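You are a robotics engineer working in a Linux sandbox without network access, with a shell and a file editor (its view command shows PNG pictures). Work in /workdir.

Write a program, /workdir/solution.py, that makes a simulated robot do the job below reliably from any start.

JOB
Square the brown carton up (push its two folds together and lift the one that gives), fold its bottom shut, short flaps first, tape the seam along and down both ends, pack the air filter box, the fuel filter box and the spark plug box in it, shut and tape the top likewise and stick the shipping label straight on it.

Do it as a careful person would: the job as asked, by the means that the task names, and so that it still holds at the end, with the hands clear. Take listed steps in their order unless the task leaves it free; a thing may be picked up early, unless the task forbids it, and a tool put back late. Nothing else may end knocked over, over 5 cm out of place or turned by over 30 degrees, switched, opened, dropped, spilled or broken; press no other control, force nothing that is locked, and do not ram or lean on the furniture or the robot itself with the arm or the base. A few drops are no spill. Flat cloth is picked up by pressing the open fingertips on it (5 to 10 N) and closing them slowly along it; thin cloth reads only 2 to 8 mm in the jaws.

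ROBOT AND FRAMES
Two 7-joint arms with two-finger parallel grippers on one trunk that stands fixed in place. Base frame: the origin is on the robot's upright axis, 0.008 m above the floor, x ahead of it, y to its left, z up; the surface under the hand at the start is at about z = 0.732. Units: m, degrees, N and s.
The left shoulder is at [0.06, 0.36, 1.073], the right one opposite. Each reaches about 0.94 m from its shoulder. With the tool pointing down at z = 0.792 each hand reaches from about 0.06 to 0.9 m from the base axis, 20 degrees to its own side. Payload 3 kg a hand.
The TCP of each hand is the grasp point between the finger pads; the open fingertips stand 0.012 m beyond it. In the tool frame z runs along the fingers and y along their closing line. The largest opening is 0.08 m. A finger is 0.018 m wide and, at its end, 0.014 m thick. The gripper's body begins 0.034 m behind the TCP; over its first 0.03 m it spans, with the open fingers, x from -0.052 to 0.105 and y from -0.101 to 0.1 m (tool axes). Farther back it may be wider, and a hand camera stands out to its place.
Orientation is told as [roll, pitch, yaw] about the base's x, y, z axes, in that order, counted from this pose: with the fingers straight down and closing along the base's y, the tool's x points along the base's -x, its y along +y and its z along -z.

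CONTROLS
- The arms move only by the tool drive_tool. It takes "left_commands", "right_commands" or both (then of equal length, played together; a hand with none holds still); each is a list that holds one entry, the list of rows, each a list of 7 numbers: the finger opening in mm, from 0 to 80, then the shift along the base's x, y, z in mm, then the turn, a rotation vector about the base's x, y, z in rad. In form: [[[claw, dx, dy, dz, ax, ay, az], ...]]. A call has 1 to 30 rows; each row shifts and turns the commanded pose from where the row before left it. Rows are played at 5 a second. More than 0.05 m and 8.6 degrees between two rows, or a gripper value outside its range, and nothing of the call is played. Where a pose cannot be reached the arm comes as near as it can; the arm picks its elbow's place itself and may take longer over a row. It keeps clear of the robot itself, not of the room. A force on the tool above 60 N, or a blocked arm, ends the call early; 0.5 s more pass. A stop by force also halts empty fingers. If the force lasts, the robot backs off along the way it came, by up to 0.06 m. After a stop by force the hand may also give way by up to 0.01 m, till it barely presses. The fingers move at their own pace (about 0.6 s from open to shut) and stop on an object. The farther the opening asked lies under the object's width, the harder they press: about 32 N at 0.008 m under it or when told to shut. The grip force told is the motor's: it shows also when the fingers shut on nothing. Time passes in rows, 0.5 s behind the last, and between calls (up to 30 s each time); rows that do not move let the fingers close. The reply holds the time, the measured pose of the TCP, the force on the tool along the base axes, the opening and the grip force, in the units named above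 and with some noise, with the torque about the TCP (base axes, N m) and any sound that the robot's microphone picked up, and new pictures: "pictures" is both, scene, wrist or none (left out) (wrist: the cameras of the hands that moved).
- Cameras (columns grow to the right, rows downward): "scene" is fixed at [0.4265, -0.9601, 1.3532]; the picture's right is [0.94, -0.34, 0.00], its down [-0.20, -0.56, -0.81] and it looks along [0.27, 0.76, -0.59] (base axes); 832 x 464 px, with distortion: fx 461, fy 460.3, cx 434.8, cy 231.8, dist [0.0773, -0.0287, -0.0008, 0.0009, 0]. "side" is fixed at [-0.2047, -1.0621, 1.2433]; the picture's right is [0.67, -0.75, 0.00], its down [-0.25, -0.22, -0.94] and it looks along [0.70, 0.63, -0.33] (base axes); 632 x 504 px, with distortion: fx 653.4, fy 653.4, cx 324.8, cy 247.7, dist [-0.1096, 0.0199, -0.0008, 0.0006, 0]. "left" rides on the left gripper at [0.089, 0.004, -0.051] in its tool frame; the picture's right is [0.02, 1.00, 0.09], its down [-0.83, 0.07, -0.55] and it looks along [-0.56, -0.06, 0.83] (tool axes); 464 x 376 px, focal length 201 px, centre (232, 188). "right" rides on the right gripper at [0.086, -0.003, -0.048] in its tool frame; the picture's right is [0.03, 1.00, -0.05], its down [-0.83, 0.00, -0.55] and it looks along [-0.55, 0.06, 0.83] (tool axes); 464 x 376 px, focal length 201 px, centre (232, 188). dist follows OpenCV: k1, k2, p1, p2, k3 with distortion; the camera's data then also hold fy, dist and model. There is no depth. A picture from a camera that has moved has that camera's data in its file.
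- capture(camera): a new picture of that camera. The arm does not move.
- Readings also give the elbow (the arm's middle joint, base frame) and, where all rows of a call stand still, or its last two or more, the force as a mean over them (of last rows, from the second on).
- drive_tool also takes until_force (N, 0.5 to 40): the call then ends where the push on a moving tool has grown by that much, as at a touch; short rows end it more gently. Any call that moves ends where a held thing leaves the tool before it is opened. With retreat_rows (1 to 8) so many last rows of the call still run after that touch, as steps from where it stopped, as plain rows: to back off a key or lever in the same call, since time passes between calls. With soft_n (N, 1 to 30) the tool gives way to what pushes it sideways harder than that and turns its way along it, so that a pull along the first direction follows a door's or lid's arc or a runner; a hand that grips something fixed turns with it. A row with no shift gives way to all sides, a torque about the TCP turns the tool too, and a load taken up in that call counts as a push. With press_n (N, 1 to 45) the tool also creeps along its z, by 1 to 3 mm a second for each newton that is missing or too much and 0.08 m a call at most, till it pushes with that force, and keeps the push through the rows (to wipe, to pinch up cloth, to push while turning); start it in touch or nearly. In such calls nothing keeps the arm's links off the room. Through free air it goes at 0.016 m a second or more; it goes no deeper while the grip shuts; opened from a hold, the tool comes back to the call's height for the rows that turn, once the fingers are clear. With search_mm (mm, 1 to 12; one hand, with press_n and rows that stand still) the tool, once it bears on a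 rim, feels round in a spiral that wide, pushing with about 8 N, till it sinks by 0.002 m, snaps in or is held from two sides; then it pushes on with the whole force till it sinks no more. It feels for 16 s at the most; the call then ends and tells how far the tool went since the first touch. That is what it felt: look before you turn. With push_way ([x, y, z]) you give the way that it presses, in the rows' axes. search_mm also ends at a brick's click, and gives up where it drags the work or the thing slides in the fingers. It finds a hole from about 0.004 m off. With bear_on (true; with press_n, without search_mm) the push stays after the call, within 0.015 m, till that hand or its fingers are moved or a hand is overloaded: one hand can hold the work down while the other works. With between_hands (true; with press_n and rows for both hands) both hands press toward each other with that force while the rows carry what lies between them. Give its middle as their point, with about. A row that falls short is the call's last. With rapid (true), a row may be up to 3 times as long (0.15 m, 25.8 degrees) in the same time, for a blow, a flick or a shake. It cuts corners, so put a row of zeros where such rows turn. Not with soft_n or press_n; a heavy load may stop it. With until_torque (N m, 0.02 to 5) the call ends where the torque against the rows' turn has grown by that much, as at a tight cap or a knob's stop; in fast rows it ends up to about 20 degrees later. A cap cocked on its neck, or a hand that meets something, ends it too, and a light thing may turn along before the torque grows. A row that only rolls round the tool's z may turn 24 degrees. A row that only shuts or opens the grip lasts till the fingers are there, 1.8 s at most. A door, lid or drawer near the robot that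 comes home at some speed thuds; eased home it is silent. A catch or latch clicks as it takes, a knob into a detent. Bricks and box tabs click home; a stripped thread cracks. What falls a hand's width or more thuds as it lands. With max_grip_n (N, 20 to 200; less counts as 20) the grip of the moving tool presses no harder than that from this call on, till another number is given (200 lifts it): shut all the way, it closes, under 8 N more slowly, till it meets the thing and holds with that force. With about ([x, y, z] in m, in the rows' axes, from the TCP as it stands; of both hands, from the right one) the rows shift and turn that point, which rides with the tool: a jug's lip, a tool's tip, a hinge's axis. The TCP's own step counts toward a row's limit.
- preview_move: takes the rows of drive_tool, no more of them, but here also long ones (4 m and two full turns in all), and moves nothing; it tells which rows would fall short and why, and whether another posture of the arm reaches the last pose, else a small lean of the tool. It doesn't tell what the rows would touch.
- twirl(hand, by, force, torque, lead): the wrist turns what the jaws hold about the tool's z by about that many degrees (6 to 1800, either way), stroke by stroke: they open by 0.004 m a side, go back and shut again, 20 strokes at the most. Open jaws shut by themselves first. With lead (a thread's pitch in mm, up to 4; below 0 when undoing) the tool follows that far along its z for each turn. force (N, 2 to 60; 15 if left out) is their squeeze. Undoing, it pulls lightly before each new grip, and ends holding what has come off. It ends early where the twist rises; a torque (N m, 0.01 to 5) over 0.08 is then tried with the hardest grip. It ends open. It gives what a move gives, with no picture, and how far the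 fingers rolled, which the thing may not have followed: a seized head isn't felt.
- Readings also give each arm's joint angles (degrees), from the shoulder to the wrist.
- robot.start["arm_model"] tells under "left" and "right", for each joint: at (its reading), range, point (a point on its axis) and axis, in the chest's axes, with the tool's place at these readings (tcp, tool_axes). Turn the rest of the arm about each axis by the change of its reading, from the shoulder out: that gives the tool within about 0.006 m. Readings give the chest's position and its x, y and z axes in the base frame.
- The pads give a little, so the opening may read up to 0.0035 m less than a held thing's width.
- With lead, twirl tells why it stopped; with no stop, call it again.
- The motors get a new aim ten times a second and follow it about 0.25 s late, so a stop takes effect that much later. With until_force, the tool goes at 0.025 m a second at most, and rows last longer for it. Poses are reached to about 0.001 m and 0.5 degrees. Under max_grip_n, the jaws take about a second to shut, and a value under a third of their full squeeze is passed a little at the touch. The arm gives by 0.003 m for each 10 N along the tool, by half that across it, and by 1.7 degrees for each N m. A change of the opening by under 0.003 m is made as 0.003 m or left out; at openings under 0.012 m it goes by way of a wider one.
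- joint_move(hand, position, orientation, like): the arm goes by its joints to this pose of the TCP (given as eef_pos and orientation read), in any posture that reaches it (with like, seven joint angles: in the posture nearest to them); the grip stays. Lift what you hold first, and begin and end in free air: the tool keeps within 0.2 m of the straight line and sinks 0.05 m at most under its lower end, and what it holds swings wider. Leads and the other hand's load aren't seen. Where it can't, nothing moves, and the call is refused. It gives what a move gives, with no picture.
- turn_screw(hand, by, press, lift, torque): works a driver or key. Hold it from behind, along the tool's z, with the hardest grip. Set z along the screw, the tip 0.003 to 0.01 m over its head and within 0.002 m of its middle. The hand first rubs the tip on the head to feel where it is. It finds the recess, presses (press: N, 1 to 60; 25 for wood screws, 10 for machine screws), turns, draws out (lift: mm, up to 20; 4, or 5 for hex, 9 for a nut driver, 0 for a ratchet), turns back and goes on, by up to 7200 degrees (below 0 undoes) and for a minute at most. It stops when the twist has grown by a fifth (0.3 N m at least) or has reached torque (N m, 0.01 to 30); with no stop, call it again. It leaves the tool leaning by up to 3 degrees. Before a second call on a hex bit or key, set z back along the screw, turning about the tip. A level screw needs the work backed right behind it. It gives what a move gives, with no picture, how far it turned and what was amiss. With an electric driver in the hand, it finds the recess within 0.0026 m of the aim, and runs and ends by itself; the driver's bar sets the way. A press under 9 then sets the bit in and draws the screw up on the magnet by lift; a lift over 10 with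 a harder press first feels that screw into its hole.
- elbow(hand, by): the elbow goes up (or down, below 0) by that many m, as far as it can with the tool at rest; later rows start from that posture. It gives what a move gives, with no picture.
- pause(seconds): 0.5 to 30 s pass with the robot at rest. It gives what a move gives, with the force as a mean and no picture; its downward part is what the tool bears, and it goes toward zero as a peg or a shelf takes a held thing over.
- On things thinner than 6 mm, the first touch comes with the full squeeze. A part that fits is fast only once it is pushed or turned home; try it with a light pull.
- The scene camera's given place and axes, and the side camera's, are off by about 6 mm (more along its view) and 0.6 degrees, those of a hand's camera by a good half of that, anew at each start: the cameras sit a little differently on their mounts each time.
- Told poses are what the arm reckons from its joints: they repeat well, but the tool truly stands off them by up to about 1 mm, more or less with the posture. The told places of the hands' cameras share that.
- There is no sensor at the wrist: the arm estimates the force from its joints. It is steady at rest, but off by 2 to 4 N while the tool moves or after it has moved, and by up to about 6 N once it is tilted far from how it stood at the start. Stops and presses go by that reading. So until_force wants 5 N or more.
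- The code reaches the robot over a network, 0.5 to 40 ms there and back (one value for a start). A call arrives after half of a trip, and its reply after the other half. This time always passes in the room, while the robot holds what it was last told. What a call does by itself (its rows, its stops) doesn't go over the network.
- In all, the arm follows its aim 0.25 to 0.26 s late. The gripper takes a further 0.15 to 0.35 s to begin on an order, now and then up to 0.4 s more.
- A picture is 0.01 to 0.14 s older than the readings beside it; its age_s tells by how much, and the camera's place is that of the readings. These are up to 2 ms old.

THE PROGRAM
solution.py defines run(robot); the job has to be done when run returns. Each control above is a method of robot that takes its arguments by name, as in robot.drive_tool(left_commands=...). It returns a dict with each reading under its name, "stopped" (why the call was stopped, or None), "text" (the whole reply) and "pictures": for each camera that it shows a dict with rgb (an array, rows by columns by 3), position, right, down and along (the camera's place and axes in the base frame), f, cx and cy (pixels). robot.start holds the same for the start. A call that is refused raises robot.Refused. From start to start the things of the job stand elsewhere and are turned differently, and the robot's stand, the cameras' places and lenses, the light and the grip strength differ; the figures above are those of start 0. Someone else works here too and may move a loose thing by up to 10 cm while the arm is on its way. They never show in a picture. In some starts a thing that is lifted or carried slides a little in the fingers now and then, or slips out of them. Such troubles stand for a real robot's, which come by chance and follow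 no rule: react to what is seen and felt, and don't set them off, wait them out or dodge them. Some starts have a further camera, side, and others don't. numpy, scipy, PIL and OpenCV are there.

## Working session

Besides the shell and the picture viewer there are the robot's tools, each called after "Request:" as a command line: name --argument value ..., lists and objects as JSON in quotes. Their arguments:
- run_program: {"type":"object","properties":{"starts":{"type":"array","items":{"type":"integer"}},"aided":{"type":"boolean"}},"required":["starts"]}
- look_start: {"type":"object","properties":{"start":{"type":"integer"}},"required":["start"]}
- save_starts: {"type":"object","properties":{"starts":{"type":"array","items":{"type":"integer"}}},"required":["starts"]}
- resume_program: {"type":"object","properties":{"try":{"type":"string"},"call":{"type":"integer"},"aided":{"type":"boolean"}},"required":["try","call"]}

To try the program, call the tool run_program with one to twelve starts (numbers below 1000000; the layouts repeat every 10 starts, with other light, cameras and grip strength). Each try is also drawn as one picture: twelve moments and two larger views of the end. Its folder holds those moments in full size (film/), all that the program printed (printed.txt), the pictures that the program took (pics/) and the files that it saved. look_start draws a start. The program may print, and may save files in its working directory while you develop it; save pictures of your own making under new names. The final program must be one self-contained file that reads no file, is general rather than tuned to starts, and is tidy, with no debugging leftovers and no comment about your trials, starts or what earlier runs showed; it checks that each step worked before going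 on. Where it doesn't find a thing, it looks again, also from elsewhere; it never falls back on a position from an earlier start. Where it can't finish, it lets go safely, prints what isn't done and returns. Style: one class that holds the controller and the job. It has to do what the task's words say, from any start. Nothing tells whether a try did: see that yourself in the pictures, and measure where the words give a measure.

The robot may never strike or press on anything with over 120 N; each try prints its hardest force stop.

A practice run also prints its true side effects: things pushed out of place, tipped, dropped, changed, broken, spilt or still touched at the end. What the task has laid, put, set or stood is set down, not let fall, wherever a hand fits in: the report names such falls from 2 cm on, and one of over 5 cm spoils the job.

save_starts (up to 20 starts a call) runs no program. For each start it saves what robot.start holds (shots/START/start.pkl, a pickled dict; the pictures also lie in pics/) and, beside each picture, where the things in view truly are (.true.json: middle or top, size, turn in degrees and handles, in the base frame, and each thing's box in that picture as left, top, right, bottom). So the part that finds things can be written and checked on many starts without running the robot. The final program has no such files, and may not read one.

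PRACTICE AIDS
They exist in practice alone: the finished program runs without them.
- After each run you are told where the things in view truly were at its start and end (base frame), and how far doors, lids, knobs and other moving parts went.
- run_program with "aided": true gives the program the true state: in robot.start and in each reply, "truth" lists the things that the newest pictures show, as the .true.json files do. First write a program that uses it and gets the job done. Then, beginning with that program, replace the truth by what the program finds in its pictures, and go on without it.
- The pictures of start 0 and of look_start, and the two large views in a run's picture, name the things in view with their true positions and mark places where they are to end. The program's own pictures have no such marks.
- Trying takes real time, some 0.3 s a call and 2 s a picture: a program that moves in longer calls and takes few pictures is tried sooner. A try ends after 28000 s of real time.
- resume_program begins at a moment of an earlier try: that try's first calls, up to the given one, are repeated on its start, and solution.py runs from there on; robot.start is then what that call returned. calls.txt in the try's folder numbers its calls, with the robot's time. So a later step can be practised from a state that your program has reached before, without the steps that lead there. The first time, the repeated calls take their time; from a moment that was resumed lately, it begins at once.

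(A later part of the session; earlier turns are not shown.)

```bash
cd /workdir && wc -l src/*.py && cat build.sh
```

```text
   231 src/a_base.py
   202 src/b_paths.py
   315 src/c_vision.py
   188 src/d_control.py
   266 src/e_seeing.py
   155 src/f_planning.py
   198 src/g_handling.py
   477 src/h_job.py
  2032 total
#!/bin/sh
# build.sh            -> clean solution.py
# build.sh FIRST LAST [RUN|-] [TRIES] [extra.py] -> with the dev harness
cd /workdir; cat src/*.py > solution.py
if [ -n "$1" ]; then
  R=""; [ -n "$3" ] && [ "$3" != "-" ] && R=$(basename $(ls -d runs/$3* | head -1))
  cat dev/harness.py $5 >> solution.py
  echo "FIRST, LAST, RESUME, TRIES, AT = $1, $2, '$R', ${4:-0}, ${AT:-0}" >> solution.py
  [ -n "$R" ] && python3 -c "import pickle;print('$R call',pickle.load(open('runs/$R/step$1.pkl','rb'))['n'])"
fi
python3 -m py_compile solution.py
```

```bash
cd /workdir && cat src/a_base.py src/b_paths.py
```

```text
"""Erects a flat carton, tapes its bottom, packs three boxes, tapes its top and labels it."""
import contextlib
import itertools

import cv2
import numpy as np
from scipy import ndimage, optimize
from scipy.spatial.transform import Rotation

X, Y, Z = np.eye(3)
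LEVEL = np.array([1.0, 1.0, 0.0])
HANDS = ('left', 'right')
SIDE = {'left': 1, 'right': -1}
OTHER = {'left': 'right', 'right': 'left'}
IMPOSSIBLE = 6  # the cost from which a planned grip isn't tried

# The robot. Spheres are (x, y, z, radius) in the frame of the tool or of the forearm.
TOOL_DOWN = np.diag([-1.0, 1.0, -1.0])
SHOULDER = {hand: np.array([0.06, 0.36 * SIDE[hand], 1.073]) for hand in HANDS}
UPPER_ARM, FOREARM, WRIST = np.array([[0.0825, 0, 0.316], [-0.0825, 0, 0.384], [-0.088, 0, 0.207]])
JOINT_LOW, JOINT_HIGH = np.radians([[-164, -99, -164, 26, -164, -33, -209], [164, 99, 164, 174, 164, 179, 119]])
TIP, TIP_HALF, TIP_THICK = 0.0117, 0.0087, 0.0125
STIFFNESS = 2500
HAND_SPHERES = np.array(
    [(0.002, y, z, 0.027) for y in (-0.078, -0.04, 0, 0.04, 0.078) for z in (-0.062, -0.095)]
    + [(-0.034, 0, -0.065, 0.024), (0.094, 0, -0.066, 0.02), (0.055, 0, -0.088, 0.012), (0, -0.055, -0.135, 0.03),
       (0, 0, -0.14, 0.046), (0, 0, -0.19, 0.048), (0, 0, -0.24, 0.05)])
FOREARM_SPHERES = np.array([(0, 0, 0, 0.056), (0, 0.085, 0, 0.05), (0, 0.085, -0.08, 0.04),
                            (0, 0.05, -0.17, 0.05), (0, 0, -0.25, 0.06), (0.08, 0, -0.38, 0.08)])

# The carton: inside length and width, flap depth, card thickness, and creases from the middle.
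LENGTH, WIDTH, FLAP, CARD = 0.22, 0.15, 0.075, 0.0034
LONG_CREASE, SHORT_CREASE = 0.0505, 0.047
END_WALL, SIDE_WALL = (LENGTH + CARD) / 2, (WIDTH + CARD) / 2
LID = LONG_CREASE + CARD / 2
ON_FLAPS, ON_SIDE, ON_END = LONG_CREASE + FLAP, WIDTH / 2 + CARD, LENGTH / 2 + CARD
TAPE_END, FLAT_ANGLE, QUARTER_TURN = 0.044, 2, 70

# The tape gun as it lies: from the table under the handle's middle, x toward the head and z up.
GUN_HEIGHT, ROLLER_RADIUS = 0.029, 0.012
GUN_ROLL, GUN_ROLLER = np.array([[0.1305, 0.0285, GUN_HEIGHT], [0.2342, -0.0328, GUN_HEIGHT]])
# The ways it can lie, by its handle's height, slope and roll: flat, on its edge, upside down and on its roll.
GUN_STANCES = (GUN_HEIGHT, 0, 0), (0.042, 0, 90), (0.026, 2, 180), (0.032, 22, -90)
UPSIDE_DOWN = 2

GOODS = {'spark plug box': np.array([0.085, 0.028, 0.028]),
         'air filter box': np.array([0.11, 0.055, 0.04]),
         'fuel filter box': np.array([0.07, 0.042, 0.04])}
THINGS = ('carton', 'gun', 'feeder', 'board', *GOODS)
STANCES = {'gun': (0, 1, 2, 3), 'spark plug box': (0, 2), 'air filter box': (0, 1, 2), 'fuel filter box': (0, 2)}
LABEL, FEEDER, LABEL_OVERHANG = np.array([0.114, 0.076, 0.0]), np.array([0.118, 0.12, 0.075]), 0.026


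# ---------------------------------------------------------------- geometry
# A pose is (position, axes), a waypoint (position, axes, opening in mm), a box (middle, axes, half sizes).

def unit(v):
    return np.asarray(v, float) / np.linalg.norm(v, axis=-1, keepdims=True)


def cos(degrees):
    return np.cos(np.radians(degrees))


def sin(degrees):
    return np.sin(np.radians(degrees))


def turn(axis, degrees):
    return Rotation.from_rotvec(unit(axis) * np.radians(degrees)).as_matrix()


def rotvec(axes):
    return Rotation.from_matrix(axes).as_rotvec()


def heading(v):
    return np.degrees(np.arctan2(v[1], v[0]))


def wrap(degrees, about=0.0, period=360.0):
    return (degrees - about + period / 2) % period - period / 2 + about


def aim(z, x):
    """Axes with the given z, and with x as near to the given one as can be."""
    z = unit(z)
    x = unit(x - z * (x @ z))
    return np.column_stack([x, np.cross(z, x), z])


def within(frame, thing):
    """A pose, waypoint or box that is told in a frame, told outside of it."""
    return (frame[0] + frame[1] @ thing[0], frame[1] @ thing[1], *thing[2:])


def inverse(pose):
    return -pose[1].T @ pose[0], pose[1].T


def placed(frame, paths):
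    return {hand: [within(frame, point) for point in path] for hand, path in paths.items()}


def blend(a, b, share):
    swing = Rotation.from_rotvec(rotvec(b[1] @ a[1].T) * share).as_matrix()
    return (a[0] + (b[0] - a[0]) * share, swing @ a[1], *b[2:])


def apart(a, b):
    """How far two poses differ, a turn counted by the way that it gives at a hand's length."""
    return np.hypot(np.linalg.norm(a[0] - b[0]), 0.1 * np.linalg.norm(rotvec(a[1] @ b[1].T)))


def shifted(point, by):
    return (point[0] + by, *point[1:])


def opened(point, opening):
    return point[0], point[1], opening


def filled(box, radius=0.012):
    """Spheres that stand for a box."""
    middle, axes, half = box
    inner = np.maximum(np.asarray(half) - radius, 0)
    grid = np.array(list(itertools.product(*[np.linspace(-h, h, int(np.ceil(h / 0.02)) + 1) for h in inner])))
    return np.column_stack([middle + grid @ axes.T, np.full(len(grid), radius * 1.2)])


def placed_spheres(frame, spheres):
    return np.column_stack([frame[0] + spheres[:, :3] @ frame[1].T, spheres[:, 3]])


def clearance(spheres, boxes):
    """The least distance between the spheres and the boxes."""
    least = 1.0
    for middle, axes, half in boxes:
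        over = np.abs((spheres[..., :3] - middle) @ axes) - half
        distance = np.linalg.norm(np.maximum(over, 0), axis=-1) + np.minimum(over.max(-1), 0)
        least = min(least, (distance - spheres[..., 3]).min())
    return least


def separation(spheres, others):
    """The least distance from each set of spheres to some other spheres."""
    spheres = spheres[..., None, :]
    return (np.linalg.norm(spheres[..., :3] - others[:, :3], axis=-1) - spheres[..., 3] - others[:, 3]).min((-1, -2))


# ---------------------------------------------------------------- kinematics

def joint_turn(angle, about):
    i, j = (about + 1) % 3, (about + 2) % 3
    axes = np.zeros(np.shape(angle) + (3, 3))
    axes[..., about, about] = 1
    axes[..., i, i] = axes[..., j, j] = np.cos(angle)
    axes[..., j, i] = np.sin(angle)
    axes[..., i, j] = -axes[..., j, i]
    return axes


def arm_frames(hand, joints):
    """The poses of the forearm, at the wrist, and of the tool."""
    q = np.moveaxis(joints * np.array([-SIDE[hand], 1] * 4)[:7], -1, 0)
    upper = joint_turn(q[0], 2) @ joint_turn(q[1], 1) @ joint_turn(q[2], 2)
    lower = upper @ joint_turn(q[3], 1)
    wrist = SHOULDER[hand] + upper @ UPPER_ARM + lower @ FOREARM
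    forearm = lower @ joint_turn(q[4], 2)
    bent = forearm @ joint_turn(q[5], 1)
    return (wrist, forearm), (wrist + bent @ WRIST, bent @ joint_turn(q[6], 2))


def arm_spheres(hand, joints, opening=80, load=()):
    """Spheres that stand for the forearm, the hand and its load, for each row of joints."""
    fingers = [(0, side * (opening / 2000 + y), z, r) for side in (-1, 1)
               for y, z, r in ((0.006, 0.002, 0.0095), (0.015, -0.022, 0.013))]
    parts = []
    for (place, axes), spheres in zip(arm_frames(hand, joints), (FOREARM_SPHERES, np.array([*HAND_SPHERES, *load, *fingers]))):
        middles = place[:, None] + spheres[:, :3] @ axes.transpose(0, 2, 1)
        parts.append(np.dstack([middles, np.broadcast_to(spheres[:, 3], middles.shape[:2])]))
    return np.concatenate(parts, axis=1)


def postures(hand, path, count=110):
    """For each pose, postures that are sampled along the last joint, and their strain (infinite if void)."""
    sense = -SIDE[hand]
    place = np.array([point[0] for point in path]) - SHOULDER[hand]
    q7 = np.tile(np.linspace(JOINT_LOW[6], JOINT_HIGH[6], count), 2)
    bent = np.array([point[1] for point in path])[:, None] @ joint_turn(-sense * q7, 2)
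    reach = np.einsum('pnij,pi->pnj', bent, place) - WRIST
    a, b = np.linalg.norm(UPPER_ARM), np.linalg.norm(FOREARM)
    cos4 = ((reach ** 2).sum(-1) - a * a - b * b) / (2 * a * b)
    q4 = np.arccos(UPPER_ARM @ FOREARM / a / b) + np.arccos(np.clip(cos4, -1, 1))
    arm = joint_turn(-q4, 1) @ UPPER_ARM + FOREARM
    sin5 = -reach[..., 1] / arm[..., 0]
    q5 = np.arcsin(np.clip(sin5, -1, 1))
    q5[:, count:] = np.pi - q5[:, count:]
    q6 = np.arctan2(arm[..., 0] * np.cos(q5), arm[..., 2]) - np.arctan2(reach[..., 0], reach[..., 2])
    upper = bent @ joint_turn(-q6, 1) @ joint_turn(-q5, 2) @ joint_turn(-q4, 1)
    flip = np.where(upper[..., 0, 2] - upper[..., 2, 0] >= 0, 1, -1)
    joints = np.stack([sense * np.arctan2(flip * upper[..., 1, 2], flip * upper[..., 0, 2]),
                       flip * np.arccos(np.clip(upper[..., 2, 2], -1, 1)),
                       sense * np.arctan2(flip * upper[..., 2, 1], -flip * upper[..., 2, 0]),
                       q4, sense * q5, q6, np.broadcast_to(q7, q6.shape)], -1)
    joints = wrap(joints, (JOINT_LOW + JOINT_HIGH) / 2, 2 * np.pi)
    margin = np.degrees(np.minimum(joints - JOINT_LOW, JOINT_HIGH - joints))
    strain = (np.maximum(1 - margin / 25, 0) ** 2).sum(-1) + 0.3 * upper[..., 2, 1] ** 2 + 0.02 * joints[..., 2] ** 2
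    strain += 4 * np.maximum(0.2 - upper[..., 2, 2], 0)
    return joints, np.where((np.abs(cos4) < 1) & (np.abs(sin5) < 1) & (margin.min(-1) > 2), strain, np.inf)


def easiest(hand, path, count=110):
    """The easiest posture for each pose by itself, and its strain."""
    joints, strain = postures(hand, path, count)
    best = (np.arange(len(path)), strain.argmin(1))
    return joints[best], strain[best]


def first_posture(hand, path, now, other_arm, inertia=0.01):
    """The posture at the first pose that keeps off the other arm and from which the rest of the path follows easily."""
    joints, strain = postures(hand, path, 220)
    layers = [(q[np.isfinite(s)], s[np.isfinite(s)]) for q, s in zip(joints, strain)]
    if not len(layers[0][0]):
        raise RuntimeError(f'a place is out of reach of the {hand} hand')
    later, cost = None, 0
    for q, s in reversed([layer for layer in layers if len(layer[0])]):
        cost = s if later is None else s + (cost + 0.3 * ((q[:, None] - later) ** 2).sum(-1)).min(1)
        later = q
    near = np.maximum(0.12 - separation(arm_spheres(hand, later)[:, :len(FOREARM_SPHERES)], other_arm), 0)
    return later[np.argmin(cost + (near / 0.1) ** 2 + inertia * ((later - now) ** 2).sum(-1))]


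# ---------------------------------------------------------------- hand poses
# They are told in the carton's frame: on the table under its middle, x along its length and z up.
# While it lies crosswise x points to the robot's right; once it stands lengthwise, away from the robot.

def at_fold(side, lean, x, z):
    """The fingertips' inner edge at a fold of the flat carton."""
    axes = aim(-cos(lean) * Z - side * sin(lean) * X, side * X)
    return x * X + z * Z - axes @ [-TIP_HALF, 0, TIP], axes, 50


def at_lifted_fold(angle, inward, down, lean=0):
    return at_fold(1, lean, LENGTH / 2 + WIDTH * cos(angle) - inward, CARD + WIDTH * sin(angle) - down)


def raising_paths(start):
    """Both folds are pushed together and the right one is lifted from an angle till the walls stand upright."""
    edge = -LENGTH / 2
    left = [at_fold(-1, 9, edge - 0.006, 0.0045), at_fold(-1, 9, edge + 0.003, 0.0035)]
    if start < 6:
        fold = LENGTH / 2 + WIDTH
        left.append(at_fold(-1, 9, edge + 0.008, 0.0035))
        right = [at_fold(1, 15, fold + 0.006, 0.007), at_fold(1, 15, fold - 0.003, 0.007), at_fold(1, 15, fold - 0.008, 0.013)]
    else:
        right = [at_lifted_fold(start, inward, 0.003, np.clip(25 - start / 2, 0, 15)) for inward in (-0.01, 0.003)]
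    for angle in (6, 9, 12, 16, *range(20, 91, 5)):
        if angle > start:
            left.append(at_fold(-1, 9 if angle <= 20 else 15, edge + np.interp(angle, (20, 25, 66, 90), (6, 3, 3, -23)) / 1000, 0.0035))
            right.append(at_lifted_fold(angle, np.interp(angle, (20, 25, 50, 55), (7, 4, 4, 2)) / 1000,
                                        np.interp(angle, (20, 55), (0.002, 0.007)), np.clip(25 - angle / 2, 0, 15)))
    return {'left': left, 'right': right}


def clamping_paths(axis, half, stages, slope=9):
    """The hands face each other along an axis that points to the right one. Stages: (middle, roll, gap)."""
    paths = {}
    for hand in HANDS:
        out = -SIDE[hand] * axis
        paths[hand] = []
        for middle, roll, gap in stages:
            axes = turn(axis, roll) @ aim(-cos(slope) * out - sin(slope) * Z, Z)
            paths[hand].append((middle + out * (half + gap) - axes @ [TIP_HALF, 0, TIP], axes, 60))
    return paths


def pinching_paths(middle, angles, rise, opening):
    """Each hand has the free edge of a long flap between its fingers. The flaps stand upright or are bent outward."""
    paths = {}
    for hand, angle, lean in zip(('right', 'left'), angles, (-5, 20)):
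        out = SIDE[hand] * Y
        span = cos(angle) * Z - sin(angle) * out
        x, lean, camera = (-SIDE[hand] * 0.07, lean, -SIDE[hand]) if max(angles) > -30 else (-0.03, 20, -1)
        edge = x * X + SIDE_WALL * out + (middle + LONG_CREASE) * Z + (FLAP - 0.012 + rise) * span
        paths[hand] = [(edge, aim(sin(lean) * X - cos(lean) * span, camera * X), opening)]
    return paths


def long_flap_paths(middle, stages):
    """The inner fingertips at (outward, up, lean) from the creases of the long flaps."""
    paths = {hand: [] for hand in HANDS}
    for hand, (outward, up, lean) in itertools.product(HANDS, stages):
        out = SIDE[hand] * Y
        axes = aim(-cos(lean) * Z - sin(lean) * out, -X)
        tip = out * (SIDE_WALL + outward) + (middle + LONG_CREASE + up) * Z
        paths[hand].append((tip - TIP * axes[:, 2] + 0.04 * (cos(lean) * out - sin(lean) * Z), axes, 80))
    return paths


def pulling_out(angle, radius=0.05):
    return radius * sin(angle) - CARD / 2 * cos(angle), radius * cos(angle) + CARD / 2 * sin(angle), 20


def pushing_in(angle):
    lean = np.interp(angle, (20, 70), (45, 28))
    behind = TIP_THICK if angle < 90 - lean else 0
    radius = np.interp(angle, (-20, 10), (0.052, 0.04)) + behind
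    return (CARD / 2 * cos(angle) - radius * sin(angle) + behind * cos(lean),
            CARD / 2 * sin(angle) + radius * cos(angle) - behind * sin(lean), lean)


def short_flap_paths(middle, stages):
    """Both fingertips of each hand on a short flap. Stages: (its angle, distance from its crease, gap)."""
    paths = {hand: [] for hand in HANDS}
    for (hand, leans), (angle, radius, gap) in itertools.product((('left', (25, 35, 20)), ('right', (-8, 5, 10))), stages):
        out, lean = -SIDE[hand] * X, np.interp(angle, (0, 100, 160), leans)
        axes = aim(-cos(lean) * Z - sin(lean) * out, out)
        along, off = cos(angle) * Z - sin(angle) * out, cos(angle) * out + sin(angle) * Z
        touch = END_WALL * out + (middle + SHORT_CREASE) * Z + radius * along + (CARD / 2 + gap) * off
        edge = TIP_HALF * np.clip((angle + lean - 90) / 15, -1, 1)
        paths[hand].append((touch - axes @ [edge, 0, TIP], axes, 30))
    return paths


def on_lid(middle, x, y, rise, lean=0, opening=80):
    """The fingertips on the shut flaps; a leaning hand comes from the left."""
    axes = aim(-cos(lean) * Z - sin(lean) * Y, -Y if lean else -X)
    return np.array([x, y, middle + LID + TIP * cos(lean) + TIP_HALF * sin(lean) + rise]), axes, opening


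def gun_at(middle, x, rise, slope):
    """The gun's pose with its roller at x and so far over the lid, its handle sloping up toward the robot."""
    ahead = cos(slope) * X - sin(slope) * Z
    axes = aim(-Y, ahead)
    return x * X + (middle + LID + rise) * Z - axes @ GUN_ROLLER, axes


def gun_lying(height, slope, roll=0):
    """The gun's pose, from the table under the handle's middle."""
    axes = turn(Y, -slope) @ turn(X, roll)
    return height * Z - GUN_HEIGHT * axes[:, 2], axes


def gun_grip(lean=8, tilt=0, way=-1):
    """The tool's pose on the handle, in the gun's frame; near the head its weight turns it least in the fingers."""
    return 0.052 * X + GUN_HEIGHT * Z, turn(X, tilt) @ aim(sin(lean) * X - cos(lean) * Z, way * X), 60 - abs(tilt) / 2


def flipping_path(end=-0.04, length=0.292):
    """The upturned gun is lifted by its handle's end till it hangs, swung through under the hand, and laid on its other side."""
    stages = [(0, GUN_STANCES[UPSIDE_DOWN][0], 8), *[(0, length + 0.03, lean) for lean in (8, 75, 0)]]
    stages += [(length * sin(angle), length * cos(angle), 0) for angle in np.linspace(0, 84, 8)]
    return [((end + x) * X + z * Z, gun_grip(lean)[1], 0) for x, z, lean in stages]


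def box_grip(size, way, lean=27):
    """The tool's pose on a box, in the frame at the middle of its base; the camera is toward way * x."""
    along, depth = 0.016 * (lean == 27), 0.012 if lean < 40 else 0.004
    return (way * min(along, size[0] / 2 - 0.014) * X + max(size[2] - depth, 0.024) * Z,
            aim(way * sin(lean) * X - cos(lean) * Z, way * X), min(1000 * size[1] + 22, 80))


def pressing(point, yaw, lean, opening):
    """The fingertips' lower edge on a point."""
    axes = turn(Z, yaw) @ aim(sin(lean) * X - cos(lean) * Z, X)
    return point - axes @ [-TIP_HALF * np.sign(lean), 0, TIP], axes, opening


def box_presses(box, way):
    """The ways to draw a box along by its top, as (hand, waypoint, reluctance); it is pressed toward its rear, lest it roll."""
    x, y, z = box[2]
    return [(hand, pressing(np.array([end * (x - 0.014), -way[1] * (y - 0.01), 2 * z]), yaw, lean, 0), lean / 100 + abs(end) / 5)
            for hand in HANDS for end in (0, -1, 1) for yaw in range(0, 360, 15) for lean in (0, 20, 32)]


def box_pushes(box, way, opening=0):
    """The ways to push a box from behind, which goes only square to one of its sides."""
    behind = (box[0] - way * (box[2] + 0.021)) * LEVEL + (box[2][2] - 0.003) * Z
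    return [(hand, pressing(behind, heading(way) + yaw, lean, opening), lean / 100) for hand in HANDS if np.abs(way).max() > 0.99
            for yaw in range(0, 360, 180 if opening else 15) for lean in (0, 20, 32, 42)]


def gun_presses(stance):
    """The ways to draw the gun along: by its roll, or else by its handle."""
    roll = within(gun_lying(*GUN_STANCES[stance]), (GUN_ROLL, np.eye(3)))[0] + (0.054 if stance % 2 else GUN_HEIGHT) * Z
    handle = -0.03 * X + (GUN_STANCES[stance][0] + 0.005) * Z
    return [('right', pressing(top, yaw, lean, opening), lean / 100 + reluctance) for top, opening, reluctance in ((roll, 20, 0), (handle, 0, 1))
            for yaw in range(0, 360, 15) for lean in (0, 20, 32)]


def settled(grip, tilt=0):
    """A grip once the thing has turned square to the jaws, and with the hand tilted from there."""
    closing = grip[1][:, 1] * np.sign(grip[1][1, 1])
    return grip[0], turn(X, tilt) @ Rotation.from_quat([*np.cross(closing, Y), 1 + closing[1]]).as_matrix() @ grip[1], grip[2]


def label_grip(x, rise, pitch, opening, way):
    """The tool points along x and down, and its fingers close on the label's faces."""
    return x * X + rise * Z, aim(cos(pitch) * X - sin(pitch) * Z, way * Y), opening


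def peeling_path(way):
    """In the label's frame: one finger goes under its free end, and it is lifted off its feeder."""
    edge = -LABEL[0] / 2
    return [label_grip(edge + x, FEEDER[2] + rise, 32, opening, way)
            for x, rise, opening in ((-0.03, 0.08, 46), (-0.02, 0.02, 46), (0.01, 0.02, 46), (0.01, 0.02, 0), (0.015, 0.06, 0), (0.015, 0.13, 0))]


def laying_path(way):
    """From the label's place on the lid: its hanging end comes down first and is laid flat."""
    return [label_grip(x, rise, 40, 0, way) for x, rise in ((-0.018, 0.13), (-0.018, 0.08), (-0.037, 0.055), (-0.047, 0.035))]


def pinning_grips(hand):
    """From the label's place on the lid: the ways to set the shut fingertips on its far end, from the hand's own side."""
    return [(hand, pressing(0.04 * X, -SIDE[hand] * yaw, lean, 0), lean / 200) for yaw in range(60, 181, 15) for lean in (0, 20, 32)]


def packing_poses(name, hand, base):
    """The poses of a box on its way down, for a hand that has its camera toward the box's x.

    The boxes lie crosswise and keep clear of the short flaps' swing: the slim one beside a stack of the others.
    """
    if name == 'spark plug box':
        stages = [(0.103 * sin(tilt), base + 0.03 + tilt / 1200, tilt) for tilt in range(0, -29, -7)]
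    else:
        stages = [(0.008, base + rise, 0) for rise in (0.04, 0)]
    return [(x * X + z * Z, turn(Y, -tilt) @ turn(Z, -90 * SIDE[hand])) for x, z, tilt in [(0, 0.18, 0), *stages]]


def joined(*many):
    return {hand: [point for paths in many for point in paths.get(hand, ())] for hand in HANDS}
```

```bash
cd /workdir && cat src/f_planning.py
```

```text
    # ------------------------------------------------------------ planning

    def burden(self, frame, paths, room, footing):
        """How hard some work is at a place, and the spheres that it sweeps there."""
        swept, strain = [placed_spheres(frame, room)], 0
        for hand, path in placed(frame, paths).items():
            joints, strains = easiest(hand, path, 40)
            strain = max(strain, min(strains.max(), 10 + np.isinf(strains).sum()))
            swept.append(arm_spheres(hand, joints[np.isfinite(strains)]).reshape(-1, 4))
        swept = np.vstack(swept)
        tight = max(0.03 - clearance(swept, self.obstacles('carton', *GOODS)), 0)
        overhang = max(0.005 - self.inset(corners(within(frame, footing))).min(), 0)
        return strain + (tight / 0.02) ** 2 + (overhang / 0.025) ** 2, swept

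    def best_place_for(self, work, places, reluctance):
        """The place that suits some work best: the best of the given ones, and then of those next to it."""
        def cost(place):
            return self.burden(level_frame(*place, self.table), *work)[0] + reluctance(place)

        best = min(places, key=cost)
        for steps in ((0.015, 0.025, 5), (0.007, 0.012, 2.5)):
            best = min((np.add(best, np.multiply(steps, way)) for way in itertools.product((0, -1, 1), repeat=3)), key=cost)
        return level_frame(*best, self.table)

    def choose_places(self):
        """Where the carton is squared up and where it is closed: within reach of both arms and clear of all that stays."""
        squaring, closing = squaring_work(), closing_work()
        now, flat = self.frames['carton'], filled(FLAT_CARTON, 0.006)
        fixed = self.obstacles('carton', *GOODS)
        room = min(clearance(placed_spheres(now, flat), fixed), 0.015)

        def slide(place):
            return np.vstack([placed_spheres(blend(now, level_frame(*place, self.table), share), flat) for share in (0.2, 0.5, 1)])

        def sliding(place):
            far = np.linalg.norm((np.array(place) - place_of(now)) / (0.5, 0.5, 60))
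            return far + 0.3 * (far > 0.001) + (max(room - clearance(slide(place), fixed), 0) / 0.006) ** 2

        self.work_place = self.best_place_for(closing, itertools.product((0.62, 0.65, 0.68), np.arange(-0.25, 0.16, 0.05), (-20, -10)),
                                              lambda place: (place[1] + 0.08) ** 2 * 8 + ((place[2] + 14) / 25) ** 2)
        places = itertools.product((0.64, 0.68, 0.72), np.arange(-0.2, 0.21, 0.05), (-105, -93, -81, -69))
        self.squaring_place = self.best_place_for(squaring, [place_of(now), *places], sliding)
        self.swept = np.vstack([self.burden(self.work_place, *closing)[1], self.burden(self.squaring_place, *squaring)[1],
                                slide(place_of(self.squaring_place))])
        self.swept = self.swept[self.swept[:, 2] - self.swept[:, 3] < self.table + 0.09]

    def grips(self, name):
        """The ways to take a thing, as (hand, waypoint in its frame, reluctance); those without reluctance suit its use."""
        if name == 'gun':
            height, slope, roll = GUN_STANCES[self.stances[name]]
            return [('right', within(gun_lying(height, slope), shifted(gun_grip(lean, tilt, way), -0.033 * bool(roll or lean == 30) * X)),
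                     abs(lean - 8) / 100 + abs(tilt) / 40)
                    for lean, way in ((8, -1), (-12, -1), (30, -1), (25, 1)) for tilt in (0, -15, 15, -24, 24, -32, 32)]
        size = 2 * self.model(name, self.forms[name])[1][0][2]
        return [(hand, box_grip(size, way, lean), abs(lean - 27) / 200) for hand in HANDS for way in (1, -1) for lean in (27, 0, 45)]

    def handiness(self, name, frame):
        """The cost of the easiest grip on a thing that lies at a place."""
        return self.grip_costs(self.grips(name), frame, self.obstacles(name)).min()

    def grip_costs(self, grips, frame, obstacles):
        """How hard each grip is for a thing that lies at a place."""
        costs = []
        for hand, grip, reluctance in grips:
            point = within(frame, grip)
            joints, strain = easiest(hand, [point, shifted(point, 0.05 * Z)], 60)
            if np.isinf(strain.max()):
                costs.append(np.inf)
                continue
            spheres = arm_spheres(hand, joints[:1], grip[2])
            room = min(clearance(spheres + np.outer(np.linspace(0, 0.1, 4), [0, 0, 1, 0])[:, None], obstacles),
                       (spheres[:, :-4, 2] - spheres[:, :-4, 3]).min() - self.table)
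            costs.append(strain.max() + reluctance + (max(0.01 - room, 0) / 0.01) ** 2 + IMPOSSIBLE * (room < -0.009))
        return np.array(costs)

    def release(self, name, hand, grip, frame):
        """How hard it is to set a thing down at a place, and the tool's pose there. What stands on an edge or end is tipped over."""
        body = np.vstack([corners(box) for box in self.model(name, self.forms[name])[2]]) - grip[0]
        tipping = {1: (-38,), 3: (38,)} if name == 'gun' else dict.fromkeys((1, 2), (-44, 44))
        tilts = tipping.get(self.stances[name], (0, -15, 15, -24, 24))
        grips = [(hand, shifted(settled(grip, tilt), -(grip[0][2] + (body @ turn(X, tilt)[2]).min()) * Z), abs(tilt) / 20) for tilt in tilts]
        costs = self.grip_costs(grips, frame, self.obstacles(name))
        return costs.min(), grips[costs.argmin()][1]

    def free_places(self, near, radius):
        """Places on the table that are free so far around, the nearest first."""
        places = GRID[::6, ::6].reshape(-1, 3) + self.table * Z
        places = places[(self.inset(places) > radius) & (places[:, 0] < 0.9)]
        return (place for place in places[np.argsort(np.linalg.norm(places - near, axis=1))]
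                if clearance(np.r_[place, radius], self.obstacles()) > 0)

    def awkwardness(self, name, frame):
        """How badly a place suits a thing that has to stay out of the way and be taken later."""
        boxes = [within(frame, box) for box in self.model(name, self.forms[name])[2]]
        inside = self.inset(np.vstack([corners(box) for box in boxes])).min()
        cost = (max(0.02 - min(clearance(self.swept, boxes), inside + 0.01), 0) / 0.012) ** 2
        if cost > 4:
            return cost
        later = [within(self.work_place, box) for box in standing_carton(LID, 90, (-55, 0, -55, 0))]
        proper = [grip for grip in self.grips(name) if not grip[2]]
        return cost + min(self.grip_costs(proper, frame, self.obstacles(name, 'carton') + later).min(), 4)

    def handy_place(self, name, presses):
        """A place near by where a thing can be gripped, and the ways of presses(way) to slide it there."""
        now, own, others = self.frames[name], filled(self.model(name, self.forms[name])[2][0]), self.obstacles(name)

        def unhandiness(shift):
            way = np.vstack([placed_spheres(shifted(now, share * shift), own) for share in (0.4, 0.7, 1)])
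            room = min(clearance(way, others), self.inset(way[:, :3]).min())
            return (max(self.handiness(name, shifted(now, share * shift)) for share in (0.8, 1))
                    + (max(0.02 - room, 0) / 0.012) ** 2 + 3 * np.linalg.norm(shift))

        ways = [way for yaw in range(0, 360, 15) for way in [turn(Z, yaw) @ X] if presses(way)]
        slides = [(unhandiness(far * now[1] @ way), far, way) for far in (0.04, 0.07, 0.1, 0.14, 0.2) for way in ways]
        best = np.inf, now, []
        for cost, far, way in sorted(slides, key=lambda slide: slide[0])[:10]:
            goal = within(now, (far * way, np.eye(3)))
            cost += sum(self.grip_costs(presses(way), frame, others) for frame in (now, goal)).min()
            best = min(best, (cost, goal, presses(way)), key=lambda choice: choice[0])
        return best[1:]

    def place_clear_of(self, name):
        """A place near by for the standing carton that leaves a hand the most room at a thing."""
        now, body = self.frames['carton'], filled(block((LENGTH, WIDTH, 0.05)))
        own = np.vstack([filled(box) for box in self.boxes[name]])
        pinch = pinching_paths(self.middle, (-50, -50), 0, 0), body, block((LENGTH, WIDTH, 0))

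        def cost(shift):
            outside = self.obstacles('carton', *[other for other in GOODS if self.in_carton(self.frames[other][0])])
            room = min(clearance(placed_spheres(shifted(now, share * shift), body), outside) for share in (0.3, 0.6, 1))
            return (self.burden(shifted(now, shift), *pinch)[0] + (max(0.01 - room, 0) / 0.01) ** 2
                    - 20 * separation(placed_spheres(shifted(now, shift), body), own))

        return shifted(now, min((far * turn(Z, yaw) @ X for far in (0.06, 0.1, 0.14) for yaw in range(0, 360, 15)), key=cost))

    def parking_place(self, name):
        """A good place for a thing that it can be carried to from where it lies."""
        grips, others, now = self.grips(name), self.obstacles(name), self.frames[name]
        here = self.grip_costs(grips, now, others)
        usable = np.argsort(here)[:8]
        own = np.vstack([filled(box) for box in self.model(name, self.forms[name])[2]])
        best = np.inf, now
        for place in self.free_places(now[0], 0.0 if name == 'gun' else 0.04):
            far = 2 * np.linalg.norm(place - now[0])
            if far + here.min() > best[0]:
                break
            for yaw in np.arange(-90, 91, 30):
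                frame = place, turn(Z, yaw) @ now[1]
                cost = far + abs(yaw) / 600 + (max(0.03 - clearance(placed_spheres(frame, own), others), 0) / 0.012) ** 2
                cost += self.awkwardness(name, frame) if cost < min(best[0], 4) else np.inf
                if cost + here.min() < min(best[0], IMPOSSIBLE):
                    there = self.grip_costs([(grips[i][0], settled(grips[i][1]), 0) for i in usable], frame, others)
                    best = min(best, (cost + np.maximum(here[usable], there).min(), frame), key=lambda choice: choice[0])
        return best[1]
```

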